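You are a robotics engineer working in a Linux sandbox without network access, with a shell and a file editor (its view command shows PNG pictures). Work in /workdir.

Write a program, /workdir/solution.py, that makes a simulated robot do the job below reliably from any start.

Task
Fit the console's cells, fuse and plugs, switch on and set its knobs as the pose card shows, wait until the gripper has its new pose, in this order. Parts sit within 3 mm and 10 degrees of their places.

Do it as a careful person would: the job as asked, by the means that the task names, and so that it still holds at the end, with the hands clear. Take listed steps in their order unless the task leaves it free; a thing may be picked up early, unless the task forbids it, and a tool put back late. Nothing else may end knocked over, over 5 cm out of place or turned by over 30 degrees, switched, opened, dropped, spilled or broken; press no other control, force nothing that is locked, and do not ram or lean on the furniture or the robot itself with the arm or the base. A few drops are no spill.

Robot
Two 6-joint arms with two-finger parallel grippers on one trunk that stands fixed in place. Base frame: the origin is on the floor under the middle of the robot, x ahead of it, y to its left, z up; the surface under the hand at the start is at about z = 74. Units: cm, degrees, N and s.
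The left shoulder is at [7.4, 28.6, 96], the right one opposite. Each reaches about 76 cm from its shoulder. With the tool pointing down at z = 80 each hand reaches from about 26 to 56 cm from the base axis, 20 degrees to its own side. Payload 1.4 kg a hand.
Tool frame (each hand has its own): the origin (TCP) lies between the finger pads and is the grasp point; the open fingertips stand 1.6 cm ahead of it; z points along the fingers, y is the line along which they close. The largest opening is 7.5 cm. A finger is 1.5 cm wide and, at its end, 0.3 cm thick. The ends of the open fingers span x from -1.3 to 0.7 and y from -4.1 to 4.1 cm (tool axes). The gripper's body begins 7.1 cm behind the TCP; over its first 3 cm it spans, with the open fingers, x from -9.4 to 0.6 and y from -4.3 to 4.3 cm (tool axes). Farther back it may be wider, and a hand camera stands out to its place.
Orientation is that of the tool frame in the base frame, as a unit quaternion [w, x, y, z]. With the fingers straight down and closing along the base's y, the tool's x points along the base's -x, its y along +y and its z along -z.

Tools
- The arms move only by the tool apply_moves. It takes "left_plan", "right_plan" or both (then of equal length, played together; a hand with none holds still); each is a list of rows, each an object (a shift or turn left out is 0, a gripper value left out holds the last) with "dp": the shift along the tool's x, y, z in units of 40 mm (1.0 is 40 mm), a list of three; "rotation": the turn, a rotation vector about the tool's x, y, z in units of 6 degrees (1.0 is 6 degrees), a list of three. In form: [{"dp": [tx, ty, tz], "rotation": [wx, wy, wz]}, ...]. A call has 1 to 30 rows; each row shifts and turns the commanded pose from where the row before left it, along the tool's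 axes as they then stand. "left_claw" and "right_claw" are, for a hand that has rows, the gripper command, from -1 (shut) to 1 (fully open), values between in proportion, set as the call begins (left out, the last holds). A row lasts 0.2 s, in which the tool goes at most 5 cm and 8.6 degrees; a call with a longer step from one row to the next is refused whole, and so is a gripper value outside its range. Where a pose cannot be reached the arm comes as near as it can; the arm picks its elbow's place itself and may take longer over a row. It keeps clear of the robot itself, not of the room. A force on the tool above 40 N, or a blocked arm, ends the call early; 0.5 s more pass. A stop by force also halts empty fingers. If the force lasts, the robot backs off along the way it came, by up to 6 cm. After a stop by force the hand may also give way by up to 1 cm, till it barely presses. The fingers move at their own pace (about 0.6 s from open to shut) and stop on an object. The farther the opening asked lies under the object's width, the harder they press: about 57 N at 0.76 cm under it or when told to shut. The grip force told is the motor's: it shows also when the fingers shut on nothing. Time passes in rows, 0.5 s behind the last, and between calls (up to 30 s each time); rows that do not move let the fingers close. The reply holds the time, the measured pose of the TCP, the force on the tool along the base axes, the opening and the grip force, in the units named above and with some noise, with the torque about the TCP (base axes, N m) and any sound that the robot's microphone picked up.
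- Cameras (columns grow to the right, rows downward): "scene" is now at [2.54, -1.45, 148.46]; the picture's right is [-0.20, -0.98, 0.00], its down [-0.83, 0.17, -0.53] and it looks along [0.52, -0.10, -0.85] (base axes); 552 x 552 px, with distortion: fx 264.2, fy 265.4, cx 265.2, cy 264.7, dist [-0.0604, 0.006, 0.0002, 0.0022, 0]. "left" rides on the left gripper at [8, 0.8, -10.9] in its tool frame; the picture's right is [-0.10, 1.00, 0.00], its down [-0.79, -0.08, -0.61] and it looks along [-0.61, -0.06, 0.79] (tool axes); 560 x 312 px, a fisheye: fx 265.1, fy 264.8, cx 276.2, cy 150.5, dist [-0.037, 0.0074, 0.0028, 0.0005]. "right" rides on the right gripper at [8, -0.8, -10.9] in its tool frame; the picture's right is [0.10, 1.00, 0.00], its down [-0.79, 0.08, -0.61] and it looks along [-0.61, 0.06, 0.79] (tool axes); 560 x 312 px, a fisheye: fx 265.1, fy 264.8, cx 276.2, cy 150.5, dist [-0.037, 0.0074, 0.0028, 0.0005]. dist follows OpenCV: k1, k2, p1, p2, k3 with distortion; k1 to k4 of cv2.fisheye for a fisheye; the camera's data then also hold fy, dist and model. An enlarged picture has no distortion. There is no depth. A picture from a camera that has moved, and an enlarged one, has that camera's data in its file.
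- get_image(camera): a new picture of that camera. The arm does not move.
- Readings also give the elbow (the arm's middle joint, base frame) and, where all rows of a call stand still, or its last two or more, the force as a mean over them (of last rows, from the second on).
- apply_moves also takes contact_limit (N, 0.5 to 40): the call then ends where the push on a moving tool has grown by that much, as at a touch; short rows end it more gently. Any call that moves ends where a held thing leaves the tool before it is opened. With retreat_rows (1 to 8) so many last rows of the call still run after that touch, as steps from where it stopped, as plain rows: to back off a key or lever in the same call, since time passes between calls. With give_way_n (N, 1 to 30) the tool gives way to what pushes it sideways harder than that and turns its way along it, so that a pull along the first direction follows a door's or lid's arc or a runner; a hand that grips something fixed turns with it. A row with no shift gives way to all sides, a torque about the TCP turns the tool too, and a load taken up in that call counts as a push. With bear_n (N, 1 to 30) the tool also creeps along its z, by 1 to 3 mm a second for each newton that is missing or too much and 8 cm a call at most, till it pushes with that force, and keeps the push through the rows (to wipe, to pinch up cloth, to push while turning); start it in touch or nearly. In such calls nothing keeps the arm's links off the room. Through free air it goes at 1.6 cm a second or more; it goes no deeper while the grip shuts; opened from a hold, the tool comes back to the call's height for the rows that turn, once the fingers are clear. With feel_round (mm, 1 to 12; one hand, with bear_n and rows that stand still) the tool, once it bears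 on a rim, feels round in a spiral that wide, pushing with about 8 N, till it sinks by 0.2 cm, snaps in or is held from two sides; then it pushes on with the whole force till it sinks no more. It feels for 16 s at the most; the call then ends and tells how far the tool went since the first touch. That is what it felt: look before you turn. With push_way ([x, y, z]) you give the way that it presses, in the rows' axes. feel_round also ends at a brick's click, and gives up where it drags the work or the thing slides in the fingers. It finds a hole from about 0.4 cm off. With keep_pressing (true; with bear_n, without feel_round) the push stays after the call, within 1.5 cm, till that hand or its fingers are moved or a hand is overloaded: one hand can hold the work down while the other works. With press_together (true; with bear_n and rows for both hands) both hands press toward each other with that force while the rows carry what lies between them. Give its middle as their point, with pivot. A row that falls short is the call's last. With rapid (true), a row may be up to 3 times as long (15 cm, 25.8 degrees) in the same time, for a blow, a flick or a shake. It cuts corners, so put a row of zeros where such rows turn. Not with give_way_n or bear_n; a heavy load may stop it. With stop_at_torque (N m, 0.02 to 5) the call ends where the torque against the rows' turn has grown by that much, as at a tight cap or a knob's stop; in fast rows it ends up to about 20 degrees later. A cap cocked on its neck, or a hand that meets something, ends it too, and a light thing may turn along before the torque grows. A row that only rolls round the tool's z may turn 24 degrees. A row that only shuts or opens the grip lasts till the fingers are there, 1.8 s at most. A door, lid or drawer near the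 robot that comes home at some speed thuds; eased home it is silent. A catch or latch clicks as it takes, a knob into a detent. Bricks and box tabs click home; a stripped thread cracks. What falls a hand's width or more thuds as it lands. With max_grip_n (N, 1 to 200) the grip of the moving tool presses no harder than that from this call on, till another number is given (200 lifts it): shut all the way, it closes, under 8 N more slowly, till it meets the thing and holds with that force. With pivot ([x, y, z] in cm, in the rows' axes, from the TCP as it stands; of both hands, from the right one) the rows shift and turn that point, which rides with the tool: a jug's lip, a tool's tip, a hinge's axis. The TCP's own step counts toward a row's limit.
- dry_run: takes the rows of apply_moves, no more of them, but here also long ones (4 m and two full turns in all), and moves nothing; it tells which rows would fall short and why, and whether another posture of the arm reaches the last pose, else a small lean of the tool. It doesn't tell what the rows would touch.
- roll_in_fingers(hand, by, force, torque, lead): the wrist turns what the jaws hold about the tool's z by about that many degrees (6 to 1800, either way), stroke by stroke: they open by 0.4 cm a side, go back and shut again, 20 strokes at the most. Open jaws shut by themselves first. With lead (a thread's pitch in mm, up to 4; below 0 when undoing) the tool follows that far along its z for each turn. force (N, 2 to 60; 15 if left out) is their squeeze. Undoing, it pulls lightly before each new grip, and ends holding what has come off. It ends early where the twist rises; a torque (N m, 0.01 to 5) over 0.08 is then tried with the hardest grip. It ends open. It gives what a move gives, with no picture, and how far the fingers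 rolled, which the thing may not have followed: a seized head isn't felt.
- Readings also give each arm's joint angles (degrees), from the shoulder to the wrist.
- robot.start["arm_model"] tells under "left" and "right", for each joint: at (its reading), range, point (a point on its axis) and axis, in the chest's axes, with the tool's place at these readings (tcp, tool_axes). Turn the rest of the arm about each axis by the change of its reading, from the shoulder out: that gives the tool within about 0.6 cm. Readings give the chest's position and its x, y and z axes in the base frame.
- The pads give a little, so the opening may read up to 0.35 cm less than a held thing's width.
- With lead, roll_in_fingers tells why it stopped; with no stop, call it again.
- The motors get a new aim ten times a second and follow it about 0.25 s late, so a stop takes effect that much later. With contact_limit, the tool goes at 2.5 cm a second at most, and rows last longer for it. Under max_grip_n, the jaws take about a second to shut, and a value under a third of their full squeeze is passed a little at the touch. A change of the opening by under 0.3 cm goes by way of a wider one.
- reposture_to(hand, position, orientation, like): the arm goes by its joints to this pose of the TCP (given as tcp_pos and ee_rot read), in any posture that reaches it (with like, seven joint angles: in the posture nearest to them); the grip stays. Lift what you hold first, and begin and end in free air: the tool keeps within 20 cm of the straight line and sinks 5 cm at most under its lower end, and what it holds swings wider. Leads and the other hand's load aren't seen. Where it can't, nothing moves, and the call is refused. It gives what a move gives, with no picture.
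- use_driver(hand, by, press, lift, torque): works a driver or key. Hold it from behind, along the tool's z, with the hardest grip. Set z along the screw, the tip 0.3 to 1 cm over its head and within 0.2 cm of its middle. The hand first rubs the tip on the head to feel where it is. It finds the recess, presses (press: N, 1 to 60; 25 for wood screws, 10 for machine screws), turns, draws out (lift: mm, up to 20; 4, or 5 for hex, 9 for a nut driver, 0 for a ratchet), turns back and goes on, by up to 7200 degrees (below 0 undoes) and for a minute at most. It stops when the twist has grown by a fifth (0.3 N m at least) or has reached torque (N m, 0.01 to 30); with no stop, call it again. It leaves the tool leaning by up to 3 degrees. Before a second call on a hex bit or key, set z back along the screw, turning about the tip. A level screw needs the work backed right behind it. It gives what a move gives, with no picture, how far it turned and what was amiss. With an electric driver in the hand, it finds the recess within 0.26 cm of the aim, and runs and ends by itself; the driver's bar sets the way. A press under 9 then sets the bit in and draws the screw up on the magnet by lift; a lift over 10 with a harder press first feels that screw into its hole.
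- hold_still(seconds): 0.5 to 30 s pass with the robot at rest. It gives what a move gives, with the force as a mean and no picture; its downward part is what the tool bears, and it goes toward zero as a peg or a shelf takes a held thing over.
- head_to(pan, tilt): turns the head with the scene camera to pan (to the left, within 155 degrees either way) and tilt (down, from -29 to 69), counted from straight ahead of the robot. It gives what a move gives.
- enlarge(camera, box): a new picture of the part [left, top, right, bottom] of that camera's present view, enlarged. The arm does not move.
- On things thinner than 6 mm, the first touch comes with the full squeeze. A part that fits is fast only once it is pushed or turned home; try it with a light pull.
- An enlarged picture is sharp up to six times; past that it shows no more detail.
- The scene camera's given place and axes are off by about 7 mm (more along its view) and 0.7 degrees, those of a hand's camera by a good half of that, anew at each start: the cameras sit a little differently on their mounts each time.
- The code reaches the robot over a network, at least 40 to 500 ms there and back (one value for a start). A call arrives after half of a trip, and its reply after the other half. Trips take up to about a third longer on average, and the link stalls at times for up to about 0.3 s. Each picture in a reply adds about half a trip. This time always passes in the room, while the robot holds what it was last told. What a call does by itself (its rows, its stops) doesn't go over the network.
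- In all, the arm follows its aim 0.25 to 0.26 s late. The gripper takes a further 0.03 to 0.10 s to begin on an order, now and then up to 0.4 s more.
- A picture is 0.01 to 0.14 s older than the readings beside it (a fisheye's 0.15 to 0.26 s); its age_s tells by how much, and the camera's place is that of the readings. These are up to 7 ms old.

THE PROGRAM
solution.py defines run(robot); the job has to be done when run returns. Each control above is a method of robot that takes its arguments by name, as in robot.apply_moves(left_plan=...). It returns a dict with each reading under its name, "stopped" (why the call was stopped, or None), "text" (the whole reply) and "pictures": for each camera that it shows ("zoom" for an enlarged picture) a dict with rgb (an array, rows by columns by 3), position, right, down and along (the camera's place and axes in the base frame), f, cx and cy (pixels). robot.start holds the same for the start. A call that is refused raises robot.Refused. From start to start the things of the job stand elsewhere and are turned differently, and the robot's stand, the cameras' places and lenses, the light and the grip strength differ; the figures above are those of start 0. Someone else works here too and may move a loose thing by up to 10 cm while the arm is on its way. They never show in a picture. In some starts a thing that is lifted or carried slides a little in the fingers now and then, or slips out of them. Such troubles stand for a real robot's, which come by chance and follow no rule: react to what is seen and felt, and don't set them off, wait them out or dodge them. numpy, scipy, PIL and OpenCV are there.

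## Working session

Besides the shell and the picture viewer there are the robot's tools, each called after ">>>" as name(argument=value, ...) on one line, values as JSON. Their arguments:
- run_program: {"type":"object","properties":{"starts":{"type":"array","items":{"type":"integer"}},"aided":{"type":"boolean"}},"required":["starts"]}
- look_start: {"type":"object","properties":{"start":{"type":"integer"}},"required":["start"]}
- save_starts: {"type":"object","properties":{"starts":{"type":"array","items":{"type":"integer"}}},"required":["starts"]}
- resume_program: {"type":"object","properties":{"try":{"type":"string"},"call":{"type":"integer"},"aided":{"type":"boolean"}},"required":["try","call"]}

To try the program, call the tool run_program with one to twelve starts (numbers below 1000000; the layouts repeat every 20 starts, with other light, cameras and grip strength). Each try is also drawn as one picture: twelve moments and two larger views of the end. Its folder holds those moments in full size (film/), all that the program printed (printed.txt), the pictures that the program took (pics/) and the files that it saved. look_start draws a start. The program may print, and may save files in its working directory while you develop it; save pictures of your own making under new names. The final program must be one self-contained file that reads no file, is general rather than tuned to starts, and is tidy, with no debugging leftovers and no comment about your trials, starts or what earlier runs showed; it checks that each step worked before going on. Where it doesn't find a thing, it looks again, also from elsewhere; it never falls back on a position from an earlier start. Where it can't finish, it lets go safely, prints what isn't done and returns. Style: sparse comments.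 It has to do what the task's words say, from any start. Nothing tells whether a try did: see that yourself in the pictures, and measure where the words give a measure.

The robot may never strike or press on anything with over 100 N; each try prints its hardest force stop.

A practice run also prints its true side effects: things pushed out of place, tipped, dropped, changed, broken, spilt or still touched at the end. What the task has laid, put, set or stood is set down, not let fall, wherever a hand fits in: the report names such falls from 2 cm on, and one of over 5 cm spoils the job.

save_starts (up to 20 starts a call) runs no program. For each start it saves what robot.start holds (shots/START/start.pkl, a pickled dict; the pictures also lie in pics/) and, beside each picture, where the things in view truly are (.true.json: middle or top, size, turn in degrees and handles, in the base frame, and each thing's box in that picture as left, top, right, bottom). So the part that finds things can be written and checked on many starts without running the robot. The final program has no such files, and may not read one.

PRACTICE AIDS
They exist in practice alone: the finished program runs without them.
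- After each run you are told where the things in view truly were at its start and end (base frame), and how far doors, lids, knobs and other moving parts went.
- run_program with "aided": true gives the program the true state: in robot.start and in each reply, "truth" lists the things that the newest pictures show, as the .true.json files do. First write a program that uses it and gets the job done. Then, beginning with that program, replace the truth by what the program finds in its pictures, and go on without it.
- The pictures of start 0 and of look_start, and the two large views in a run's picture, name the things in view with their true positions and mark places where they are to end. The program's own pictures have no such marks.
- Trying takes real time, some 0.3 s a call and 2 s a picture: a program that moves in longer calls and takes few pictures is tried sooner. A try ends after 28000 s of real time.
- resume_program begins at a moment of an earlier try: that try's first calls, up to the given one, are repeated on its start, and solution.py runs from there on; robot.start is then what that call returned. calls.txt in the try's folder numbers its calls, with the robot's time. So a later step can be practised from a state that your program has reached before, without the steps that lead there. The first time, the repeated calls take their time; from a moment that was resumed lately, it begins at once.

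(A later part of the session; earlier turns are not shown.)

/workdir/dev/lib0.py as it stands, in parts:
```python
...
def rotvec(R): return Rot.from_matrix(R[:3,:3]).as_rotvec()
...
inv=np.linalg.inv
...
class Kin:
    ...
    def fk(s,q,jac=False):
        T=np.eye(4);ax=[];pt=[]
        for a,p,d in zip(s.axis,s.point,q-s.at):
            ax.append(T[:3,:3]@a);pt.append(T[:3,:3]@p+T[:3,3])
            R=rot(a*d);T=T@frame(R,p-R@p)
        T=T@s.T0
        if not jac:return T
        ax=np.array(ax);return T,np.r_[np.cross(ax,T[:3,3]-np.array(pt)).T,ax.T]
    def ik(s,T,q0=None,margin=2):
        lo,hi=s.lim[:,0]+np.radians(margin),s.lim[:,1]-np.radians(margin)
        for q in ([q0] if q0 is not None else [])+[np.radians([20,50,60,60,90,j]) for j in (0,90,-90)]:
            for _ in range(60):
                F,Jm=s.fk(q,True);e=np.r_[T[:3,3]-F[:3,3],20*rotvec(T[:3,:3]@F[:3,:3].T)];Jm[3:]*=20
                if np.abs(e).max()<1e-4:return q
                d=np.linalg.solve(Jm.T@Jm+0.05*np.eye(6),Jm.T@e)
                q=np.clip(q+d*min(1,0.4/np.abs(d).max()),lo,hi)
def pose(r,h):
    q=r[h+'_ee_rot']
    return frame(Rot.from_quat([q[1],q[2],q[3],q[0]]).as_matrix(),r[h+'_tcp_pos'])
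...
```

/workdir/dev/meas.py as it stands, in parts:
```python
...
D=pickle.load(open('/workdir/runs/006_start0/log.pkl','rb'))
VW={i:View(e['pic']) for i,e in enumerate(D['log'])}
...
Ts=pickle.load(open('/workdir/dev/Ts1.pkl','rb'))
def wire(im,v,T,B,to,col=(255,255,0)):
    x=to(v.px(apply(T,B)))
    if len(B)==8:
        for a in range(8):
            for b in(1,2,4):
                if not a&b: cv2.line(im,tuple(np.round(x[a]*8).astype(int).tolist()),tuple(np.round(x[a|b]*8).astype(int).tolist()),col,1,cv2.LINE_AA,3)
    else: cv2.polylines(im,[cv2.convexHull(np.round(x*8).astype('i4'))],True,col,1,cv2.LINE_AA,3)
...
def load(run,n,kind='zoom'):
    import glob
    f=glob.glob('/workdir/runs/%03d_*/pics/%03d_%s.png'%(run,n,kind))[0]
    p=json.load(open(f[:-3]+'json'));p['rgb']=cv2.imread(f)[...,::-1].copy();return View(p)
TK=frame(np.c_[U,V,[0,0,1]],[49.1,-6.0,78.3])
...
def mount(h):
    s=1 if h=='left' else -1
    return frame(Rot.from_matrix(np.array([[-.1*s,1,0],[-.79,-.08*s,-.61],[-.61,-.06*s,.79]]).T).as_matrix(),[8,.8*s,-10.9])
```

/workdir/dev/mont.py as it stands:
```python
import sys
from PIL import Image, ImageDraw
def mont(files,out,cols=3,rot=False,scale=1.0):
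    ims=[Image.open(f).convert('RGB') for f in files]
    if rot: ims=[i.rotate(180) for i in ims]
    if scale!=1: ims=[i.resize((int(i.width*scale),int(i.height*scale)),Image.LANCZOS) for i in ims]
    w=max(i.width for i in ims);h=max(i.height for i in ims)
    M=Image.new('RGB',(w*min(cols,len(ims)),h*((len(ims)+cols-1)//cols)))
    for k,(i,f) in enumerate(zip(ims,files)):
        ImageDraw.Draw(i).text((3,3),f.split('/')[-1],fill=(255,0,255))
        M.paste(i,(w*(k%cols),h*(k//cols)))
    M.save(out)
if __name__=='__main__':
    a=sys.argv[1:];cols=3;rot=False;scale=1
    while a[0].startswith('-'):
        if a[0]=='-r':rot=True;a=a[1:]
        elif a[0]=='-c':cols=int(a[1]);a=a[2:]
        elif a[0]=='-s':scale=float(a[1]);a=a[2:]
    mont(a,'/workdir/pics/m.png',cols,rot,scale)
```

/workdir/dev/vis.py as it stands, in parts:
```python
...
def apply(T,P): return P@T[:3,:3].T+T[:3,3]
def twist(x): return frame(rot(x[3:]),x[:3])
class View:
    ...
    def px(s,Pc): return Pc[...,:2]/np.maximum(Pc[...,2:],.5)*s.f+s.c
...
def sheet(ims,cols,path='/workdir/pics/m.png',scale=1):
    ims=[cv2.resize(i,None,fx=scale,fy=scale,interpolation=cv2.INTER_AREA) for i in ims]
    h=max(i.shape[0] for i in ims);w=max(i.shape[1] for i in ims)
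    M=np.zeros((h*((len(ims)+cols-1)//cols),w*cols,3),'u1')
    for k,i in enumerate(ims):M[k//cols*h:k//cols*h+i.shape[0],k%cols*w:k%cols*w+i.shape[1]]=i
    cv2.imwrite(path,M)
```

View /workdir/pics/m.png

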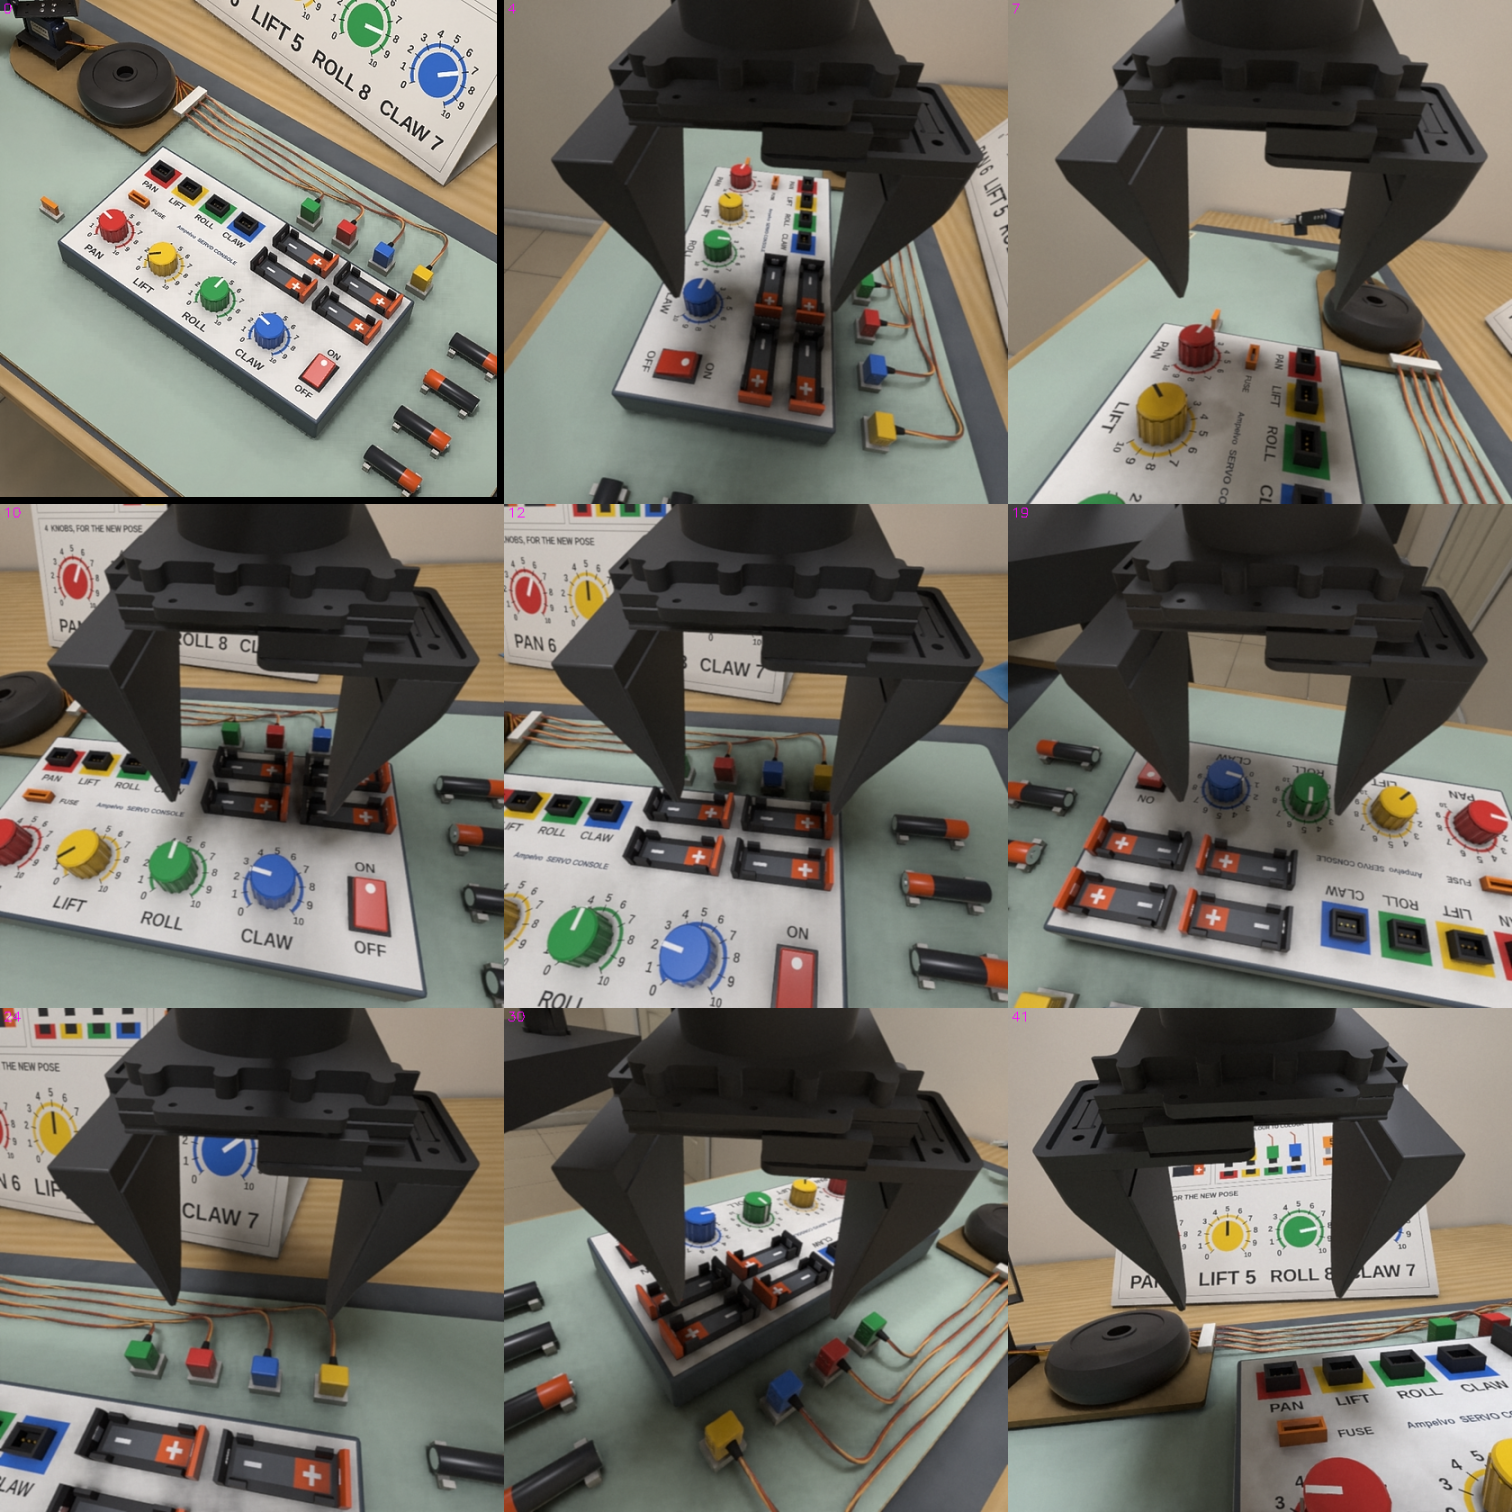

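```bash
cd /workdir; cd runs/007_start1/pics; python3 /workdir/dev/mont.py -r -c 4 -s 0.7 005_zoom.png 007_zoom.png 010_zoom.png 014_zoom.png 018_zoom.png 020_zoom.png 023_zoom.png 027_zoom.png; cat 018_zoom.json; cat ../calls.txt | cut -c1-200 | head -40
```

```text
{"position": [18.98, -21.16, 108.85], "right": [-0.9123, 0.4096, 0.0067], "down": [0.3289, 0.7226, 0.608], "along": [0.2442, 0.5568, -0.794], "f": 567.8, "cx": 280.4, "cy": 338.4, "age_s": 0.163}1 3.2 s apply_moves
2 5.1 s apply_moves
3 7.1 s apply_moves
4 7.2 s enlarge
5 9.3 s apply_moves
6 9.4 s enlarge
7 11.6 s apply_moves
8 11.6 s enlarge
9 13.8 s apply_moves
10 13.9 s enlarge
11 16.1 s apply_moves
12 16.1 s enlarge
13 20.3 s apply_moves
14 22.3 s apply_moves
15 22.4 s enlarge
16 24.5 s apply_moves
17 24.6 s enlarge
18 26.8 s apply_moves
19 26.8 s enlarge
20 29.0 s apply_moves
21 29.1 s enlarge
22 31.3 s apply_moves
23 31.3 s enlarge
24 35.5 s apply_moves
25 35.6 s enlarge
26 39.4 s apply_moves
27 39.4 s enlarge
28 39.5 s enlarge
29 43.7 s apply_moves
30 43.8 s enlarge
31 43.9 s enlarge
32 47.9 s apply_moves
33 49.2 s apply_moves
34 50.2 s apply_moves
35 51.2 s apply_moves
36 52.1 s apply_moves
37 53.1 s apply_moves
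38 54.0 s apply_moves
39 55.4 s apply_moves
40 56.4 s apply_moves
```

View /workdir/pics/m.png

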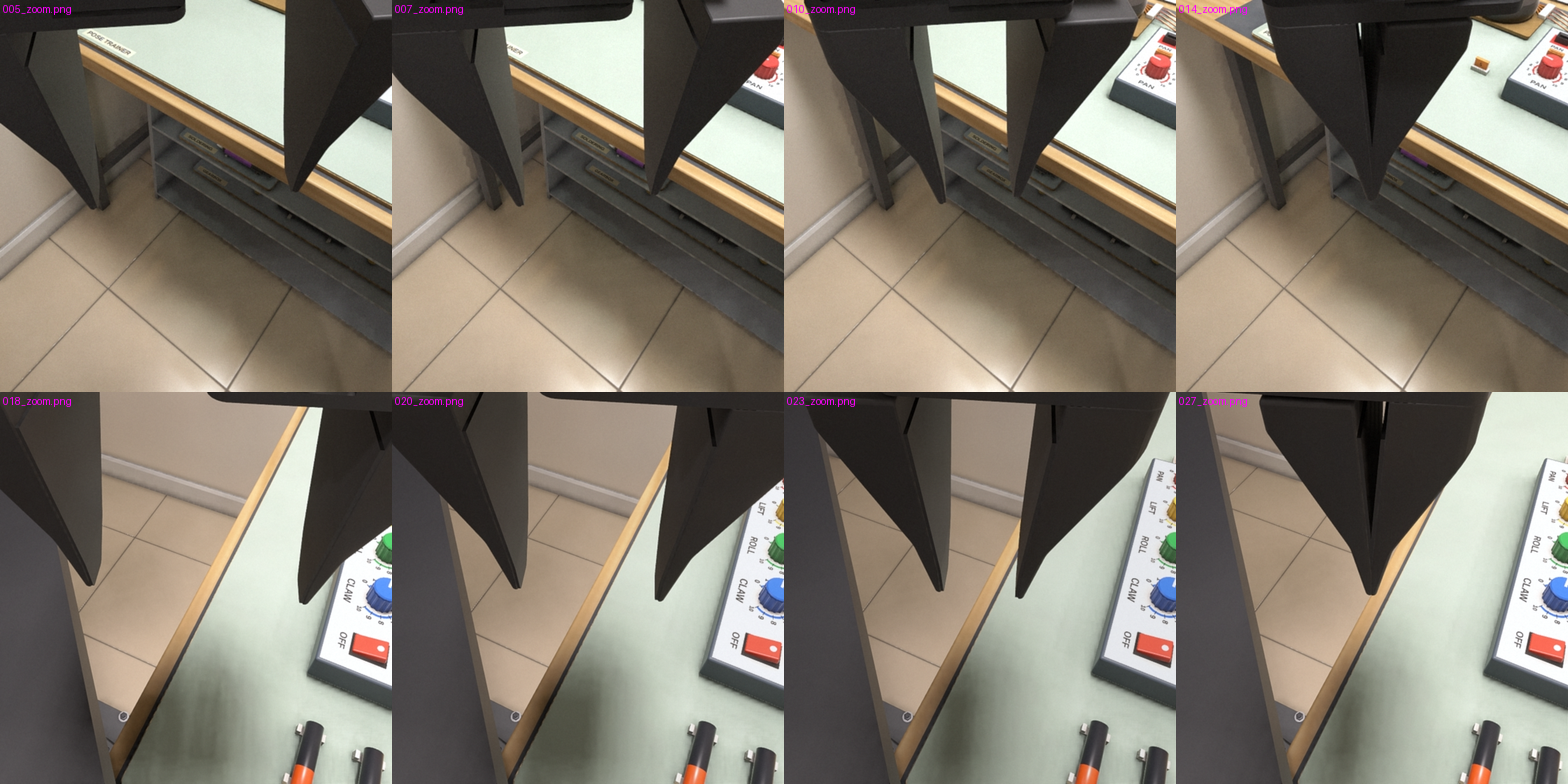

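```bash
cd /workdir; cat > dev/fitk.py <<'E'
import sys;sys.path.insert(0,'/workdir/dev')
from meas import *
from scipy.optimize import least_squares
print(D.keys()); e=D['log'][4]; print(e['right'], e['cmd'])
st=pickle.load(open('/workdir/shots/0/start.pkl','rb'))
print(st['arm_model']['right'])
E
python3 dev/fitk.py
```

```text
dict_keys(['log', 'fr', 'model'])
{'stopped': None, 'time': 14.0, 'left_tcp_pos': [26.87, 31.03, 97.9], 'left_ee_rot': [-0.006, -0.001, 1.0, 0.005], 'left_force': [1.5, 0.4, 0.3], 'left_mean force': [0.73, -0.11, 0.73], 'left_torque': [0.0, 0.02, 0.01], 'left_grip_width': 7.49, 'left_grasp_force': 0.1, 'left_joint angles': [-1.9, -3.6, 0.0, 108.4, 75.8, 90.6, -1.8], 'left_elbow': [6.37, 30.01, 122.3], 'right_tcp_pos': [41.95, -15.93, 88.4], 'right_ee_rot': [0.001, -0.384, 0.923, 0.001], 'right_force': [-1.3, -1.5, -0.2], 'right_mean force': [-2.28, -0.96, -0.32], 'right_torque': [0.01, 0.01, 0.02], 'right_grip_width': 7.49, 'right_grasp_force': 0.1, 'right_joint angles': [23.7, 36.8, 0.0, 77.7, 65.4, 89.9, -21.4], 'right_elbow': [22.29, -22.79, 117.09], "right joints allow a turn about the tool's z of": [140.0, -100.0], 'chest position': [0.01, 0.01, 96.01], 'chest axes': [[1.0, 0.0, 0.0], [0.0, 1.0, 0.0], [0.0, 0.0, 1.0]], 'head pan, tilt': [-7.0, 55.9]} {'left': array([-0.04, -0.07,  1.89,  1.32,  1.57, -0.04]), 'right': array([ 0.41,  0.65,  1.36,  1.13,  1.57, -0.37])}
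{'at': [11.79, 7.35, 0.0, 97.37, 76.19, 89.59, 11.79], 'range': [[-148.0, 173.0], [-88.0, 118.0], [0.0, 0.0], [2.0, 175.0], [-88.0, 88.0], [2.0, 178.0], [-118.0, 118.0]], 'point': [[6.0, -30.0, -4.09], [7.96, -29.59, 0.0], [7.96, -29.59, 0.0], [11.26, -28.9, 26.18], [35.95, -23.75, 25.76], [39.7, -22.97, 18.3], [35.78, -23.76, 14.83]], 'axis': [[0.0, 0.0, 1.0], [-0.2043, 0.9789, 0.0], [0.0, 0.0, 0.0], [-0.2043, 0.9789, 0.0], [-0.2043, 0.9789, 0.0], [-0.9788, -0.2043, 0.0158], [-0.0169, 0.0038, -0.9999]], 'slides': [False, False, False, False, False, False, False], 'tcp': [31.16, -23.71, 1.81], 'tool_axes': [[-0.9999, 0.0, 0.0169], [0.0001, 1.0, 0.0038], [-0.0169, 0.0038, -0.9999]]}
```

```bash
cd /workdir; cat > dev/fitk.py <<'E'
import sys;sys.path.insert(0,'/workdir/dev')
from meas import *
from scipy.optimize import least_squares
for h in('right','left'):
    K=Kin(D['model'][h]);L=[]
    for i,e in enumerate(D['log']):
        if e['cam']==h and e['tag']=='wide' and i in Ts:
            Tm=pose(e[h],h);q=K.ik(Tm,e['cmd'][h],-3)
            L.append((i,q,Tm,inv(Tm)@VW[i].told,Ts[i],q-e['cmd'][h]))
    def pred(x,q,M,dq,mode):
        d=x[:6].copy()
        T,Jm=K.fk(q,True)
        if mode>=1: d+=x[18:24]*Jm[2]/30
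        if mode>=2: d+=x[24:30]*dq*100
        if mode>=3: d+=x[30:36]*(q-np.radians([20,50,60,60,90,0]))
        return K.fk(q+d)@M@twist(x[6:12])
    for mode in(0,1,2,3):
        def f(x,prior=True):
            r=[]
            for i,q,Tm,M,T,dq in L:
                A=pred(x,q,M,dq,mode)@inv(M);B=TK@twist(x[12:18])@inv(T)@inv(M)
                r.append(np.r_[A[:3,3]-B[:3,3],np.degrees(rotvec(A@inv(B)))*.3])
            r=np.array(r)
            return np.r_[r.ravel(),x*.1/np.r_[[.05]*6,[.3]*3,[.006]*3,[.05]*3,[.002]*3,[.02]*6,[.01]*6,[.02]*6]] if prior else r
        s=least_squares(f,np.zeros(36));r=f(s.x,False)
        print(h,mode,'rms pos',r[:,:3].std(0),'rot',r[:,3:].std(0)/.3,'\n   dq',np.degrees(s.x[:6]),'mount',s.x[6:9],np.degrees(s.x[9:12]),'\n   sag',np.degrees(s.x[18:24]),'lash',np.degrees(s.x[24:30]),'gain',np.degrees(s.x[30:]))
E
python3 dev/fitk.py
```

```text
right 0 rms pos [0.21 0.19 0.16] rot [0.29 0.76 0.39] 
   dq [ 0.99 -0.77  1.72 -3.67 -0.26 -2.56] mount [-0.06  0.41 -1.27] [-0.6  -0.03 -0.07] 
   sag [0. 0. 0. 0. 0. 0.] lash [0. 0. 0. 0. 0. 0.] gain [0. 0. 0. 0. 0. 0.]
right 1 rms pos [0.2  0.19 0.18] rot [0.26 0.83 0.39] 
   dq [ 1.   -2.05  1.22 -3.57 -0.22 -2.58] mount [-0.08  0.17 -0.96] [-0.4  -0.01 -0.04] 
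   sag [ 0.   -0.33 -1.15 -0.2  -1.33 -0.05] lash [0. 0. 0. 0. 0. 0.] gain [0. 0. 0. 0. 0. 0.]
right 2 rms pos [0.19 0.16 0.17] rot [0.27 0.84 0.32] 
   dq [ 1.04 -1.86  1.36 -3.95 -0.19 -2.45] mount [-0.09  0.24 -1.01] [-0.42  0.01 -0.02] 
   sag [-0.   -0.1  -1.53  0.12 -1.94 -0.04] lash [ 0.25 -0.    0.15  0.03  0.24  0.14] gain [0. 0. 0. 0. 0. 0.]
right 3 rms pos [0.16 0.11 0.11] rot [0.3  0.85 0.34] 
   dq [ 0.98 -1.42  4.25 -5.24 -0.17 -2.5 ] mount [-0.11  0.15 -0.84] [-0.68 -0.01 -0.01] 
   sag [ 0.    1.3  -1.46  2.59 -0.07 -0.02] lash [0.3  0.04 0.12 0.08 0.34 0.17] gain [ 1.22 -0.55 -2.75 -2.88 -0.49 -0.03]
left 0 rms pos [0.08 0.17 0.07] rot [0.08 0.08 0.17] 
   dq [-0.    1.15 -1.5   1.42  1.15  0.51] mount [ 0.07 -0.02 -0.87] [0.3  0.06 0.01] 
   sag [0. 0. 0. 0. 0. 0.] lash [0. 0. 0. 0. 0. 0.] gain [0. 0. 0. 0. 0. 0.]
left 1 rms pos [0.08 0.17 0.07] rot [0.07 0.08 0.15] 
   dq [-0.01  1.   -1.79  1.41  1.13  0.5 ] mount [ 0.07 -0.07 -0.8 ] [0.26 0.06 0.01] 
   sag [-0.   -0.01 -0.35 -0.33 -1.13  0.  ] lash [0. 0. 0. 0. 0. 0.] gain [0. 0. 0. 0. 0. 0.]
left 2 rms pos [0.03 0.09 0.04] rot [0.04 0.06 0.06] 
   dq [ 0.04  0.1  -1.48  1.47  1.27  0.52] mount [ 0.08 -0.16 -0.58] [ 0.2   0.   -0.04] 
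   sag [-0.   -0.26 -0.48 -0.39 -0.49 -0.01] lash [0.41 0.04 0.02 0.03 0.02 0.09] gain [0. 0. 0. 0. 0. 0.]
left 3 rms pos [0.02 0.06 0.03] rot [0.07 0.08 0.07] 
   dq [ 0.11  0.04 -1.61  1.68  1.24  0.51] mount [ 0.08 -0.15 -0.57] [ 0.07 -0.01 -0.05] 
   sag [ 0.   -0.43 -0.28 -0.36 -0.22 -0.  ] lash [0.35 0.04 0.02 0.04 0.06 0.1 ] gain [-0.55 -0.46 -0.24 -0.15 -0.83  0.03]
```

```bash
cd /workdir; cat >> dev/fitk.py <<'E'
        if mode==2:
            for l,rr in zip(L,r): print(l[0],np.degrees(l[1]).round(),rr[:3],np.degrees(np.radians(rr[3:]/.3))@ (l[2][:3,:3]), np.degrees(l[5]))
E
python3 dev/fitk.py | grep -v sag; python3 - <<'E'
import json
for t in json.load(open('/workdir/shots/0/pics/000_scene.true.json')) if True else []: print(t)
E
```

```text
right 0 rms pos [0.21 0.19 0.16] rot [0.29 0.76 0.39] 
   dq [ 0.99 -0.77  1.72 -3.67 -0.26 -2.56] mount [-0.06  0.41 -1.27] [-0.6  -0.03 -0.07] 
right 1 rms pos [0.2  0.19 0.18] rot [0.26 0.83 0.39] 
   dq [ 1.   -2.05  1.22 -3.57 -0.22 -2.58] mount [-0.08  0.17 -0.96] [-0.4  -0.01 -0.04] 
right 2 rms pos [0.19 0.16 0.17] rot [0.27 0.84 0.32] 
   dq [ 1.04 -1.86  1.36 -3.95 -0.19 -2.45] mount [-0.09  0.24 -1.01] [-0.42  0.01 -0.02] 
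4 [ 24.  37.  78.  65.  90. -21.] [-0.04 -0.07 -0.  ] [-0.16  0.33 -0.19] [-0.02 -0.52 -0.1   0.5  -0.11 -0.2 ]
5 [ 26.  53.  51.  77.  90. -19.] [0.16 0.03 0.16] [-0.12  0.53 -0.15] [-0.21 -0.81  0.72 -0.26 -0.09 -0.24]
6 [ 27.  56.  43.  70.  87. -18.] [0.24 0.06 0.1 ] [-0.2   0.62 -0.15] [-0.25 -0.74  0.53  0.34  0.52 -0.24]
7 [ 29.  57.  47.  51.  84. -15.] [0.08 0.02 0.01] [-0.27  0.49 -0.19] [-0.16 -0.42 -1.01  0.62  0.68 -0.35]
8 [ 26.  66.  32.  49.  80. -16.] [ 0.48  0.22 -0.15] [-0.58  0.86  0.16] [ 0.26 -0.78  0.61 -0.87  0.41  0.26]
9 [26. 47. 57. 66. 89. -5.] [ 0.03 -0.13  0.04] [-0.2   0.46 -0.02] [ 0.1   0.87  0.19 -0.25 -0.21 -0.25]
10 [22. 45. 70. 65. 90. 66.] [-0.   -0.01  0.08] [ 0.43 -0.05 -0.08] [ 0.37  0.91 -0.34 -0.16 -0.24 -0.43]
12 [15. 41. 77. 62. 90. 60.] [0.01 0.13 0.07] [0.28 0.   0.1 ] [ 0.37  1.03 -0.76  0.41 -0.24  0.55]
14 [ 25.  58.  44.  73. 104.  69.] [ 0.04  0.25 -0.09] [ 0.69  0.14 -0.35] [-0.16 -1.44  1.7  -0.74 -0.37 -0.14]
16 [ 26.  54.  49.  77.  90. -18.] [0.28 0.09 0.32] [ 0.07  0.22 -0.11] [-0.14  1.   -0.38 -0.25  0.32  0.45]
17 [  31.   54.   52.   74.   90. -103.] [ 0.15 -0.02  0.03] [-0.39 -0.27  0.01] [-0.37 -0.76 -0.36  0.16  0.16  0.53]
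19 [  31.   42.   76.   63.   90. -104.] [ 0.01 -0.26 -0.15] [-0.33 -0.21  0.01] [ 0.32  0.81 -0.07 -0.12  0.32  0.35]
21 [  23.   46.   72.   63.   90. -112.] [-0.01 -0.08 -0.22] [-0.58 -0.51  0.04] [ 0.25 -0.73  0.94  0.12  0.32  0.43]
23 [ 19.  51.  53.  75.  90. -27.] [0.26 0.08 0.22] [-0.29  0.19 -0.11] [ 0.22 -0.6   0.37 -0.12  0.09 -0.69]
24 [ 7. 54. 56. 69. 90. 52.] [0.23 0.42 0.34] [ 0.47 -0.72  0.05] [ 0.14 -0.75  0.03 -0.05  0.04 -0.34]
26 [ 15.  56.  53.  67.  88. -29.] [0.26 0.2  0.16] [-0.35  0.31 -0.01] [-0.34 -0.74  0.77 -0.28  0.52  0.45]
28 [14. 47. 72. 47. 91.  3.] [0.   0.15 0.02] [-0.3   0.18 -0.11] [ 0.29  1.14 -0.3   0.07 -0.23 -0.43]
30 [ 16.  39.  84.  54.  81. -73.] [-0.01  0.02 -0.1 ] [-0.37 -0.12  0.04] [-0.25  0.81 -0.14 -0.78  0.57  0.56]
32 [21. 45. 70. 64. 89. 11.] [-0.07 -0.08  0.02] [-0.04  0.52 -0.18] [-0.4  -0.8   0.86 -0.58 -0.56 -0.72]
34 [ 28.  42.  79.  60.  90. -61.] [ 0.07 -0.16  0.04] [-0.17 -0.09 -0.06] [-0.26  1.04 -0.64  0.36 -0.13  0.39]
36 [ 23.  28. 103.  50.  90. -22.] [-0.47 -0.22 -0.33] [ 2.01 -2.9   1.37] [ 0.19  0.97 -0.65  0.6  -0.01 -0.46]
38 [ 11.  19. 118.  43.  90.  55.] [-0.15 -0.11 -0.29] [ 0.44  0.29 -0.06] [ 0.17  0.66 -0.23  0.08 -0.05 -0.53]
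right 3 rms pos [0.16 0.11 0.11] rot [0.3  0.85 0.34] 
   dq [ 0.98 -1.42  4.25 -5.24 -0.17 -2.5 ] mount [-0.11  0.15 -0.84] [-0.68 -0.01 -0.01] 
left 0 rms pos [0.08 0.17 0.07] rot [0.08 0.08 0.17] 
   dq [-0.    1.15 -1.5   1.42  1.15  0.51] mount [ 0.07 -0.02 -0.87] [0.3  0.06 0.01] 
left 1 rms pos [0.08 0.17 0.07] rot [0.07 0.08 0.15] 
   dq [-0.01  1.   -1.79  1.41  1.13  0.5 ] mount [ 0.07 -0.07 -0.8 ] [0.26 0.06 0.01] 
left 2 rms pos [0.03 0.09 0.04] rot [0.04 0.06 0.06] 
   dq [ 0.04  0.1  -1.48  1.47  1.27  0.52] mount [ 0.08 -0.16 -0.58] [ 0.2   0.   -0.04] 
40 [ 26.  53.  49.  45.  80. -15.] [-0.05 -0.14  0.04] [0.13 0.03 0.08] [-0.06 -1.57  2.09 -0.27  0.63  0.57]
41 [ 27.  67.  34.  42.  80. -15.] [0.03 0.08 0.  ] [-0.01 -0.05 -0.05] [-0.43 -1.37  1.9  -1.24  0.31 -0.46]
43 [ 33.  60.  49.  35.  83. -10.] [ 0.01 -0.04  0.01] [-0.03 -0.01 -0.07] [-0.29  0.91  0.35  0.08 -0.24 -0.28]
45 [ 27.  58.  49.  51.  83. -16.] [-0.05 -0.09 -0.01] [ 0.03 -0.03  0.04] [ 0.29  0.58  0.65 -0.25  0.08  0.63]
46 [39. 60. 38. 57. 87. -5.] [-0.04 -0.11  0.07] [ 0.06 -0.01 -0.07] [-0.24 -0.68  0.19 -0.2  -0.4  -0.22]
47 [ 30.  58.  50.  47. 104.  26.] [0.02 0.06 0.02] [0.01 0.04 0.01] [ 0.3   1.05 -0.21  0.46 -0.1  -0.45]
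49 [21. 62. 48. 44. 95. 10.] [ 0.01  0.15 -0.02] [-0.1  -0.07 -0.03] [ 0.16 -0.94  0.66 -0.05  0.42  0.48]
51 [ 18.  64.  43.  48.  78. -24.] [-0.01  0.05 -0.07] [0.   0.   0.06] [ 0.15 -0.86  0.57 -0.41  0.34  0.36]
53 [ 20.  63.  37.  57.  80. -22.] [-0.01  0.05 -0.03] [-0.12 -0.04  0.05] [-0.27  0.02  1.19 -0.82 -0.47 -0.26]
left 3 rms pos [0.02 0.06 0.03] rot [0.07 0.08 0.07] 
   dq [ 0.11  0.04 -1.61  1.68  1.24  0.51] mount [ 0.08 -0.15 -0.57] [ 0.07 -0.01 -0.05] 
time_s
things
```

```bash
cd /workdir
cat > dev/t.py <<'E'
import sys;sys.path.insert(0,'/workdir/dev')
from meas import *
ims=[]
for n,h,w in ((18,'right',7.5),(23,'right',2.6),(27,'right',0),(5,'left',7.5),(10,'left',2.6),(14,'left',0)):
    v=load(7,n);M=inv(mount(h))
    c=v.px(apply(M,np.array([[.6,w/2*(1 if h=='right' else -1),1.2]])))[0]
    k=5;A=np.array([[-k,0,250+k*c[0]],[0,-k,300+k*c[1]]])
    im=(255*np.clip(cv2.warpAffine(v.rgb,A,(500,500),flags=cv2.INTER_CUBIC)/255,0,1)**.6).astype('u1')[...,::-1].copy()
    for s in(1,-1):
        B=np.array([[x,s*(w/2+y),z] for x,y,z in[(.65,0,1.6),(.65,.22,1.6),(-.55,0,1.6),(-.55,.22,1.6),(.8,0,0),(.8,.75,0),(-2,0,0),(-2,.75,0)]])
        wire(im,v,M,B,lambda x:x@A[:,:2].T+A[:,2])
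    ims.append(im)
sheet(ims,3)
E
python3 dev/t.py
```

```text
(no output)
```

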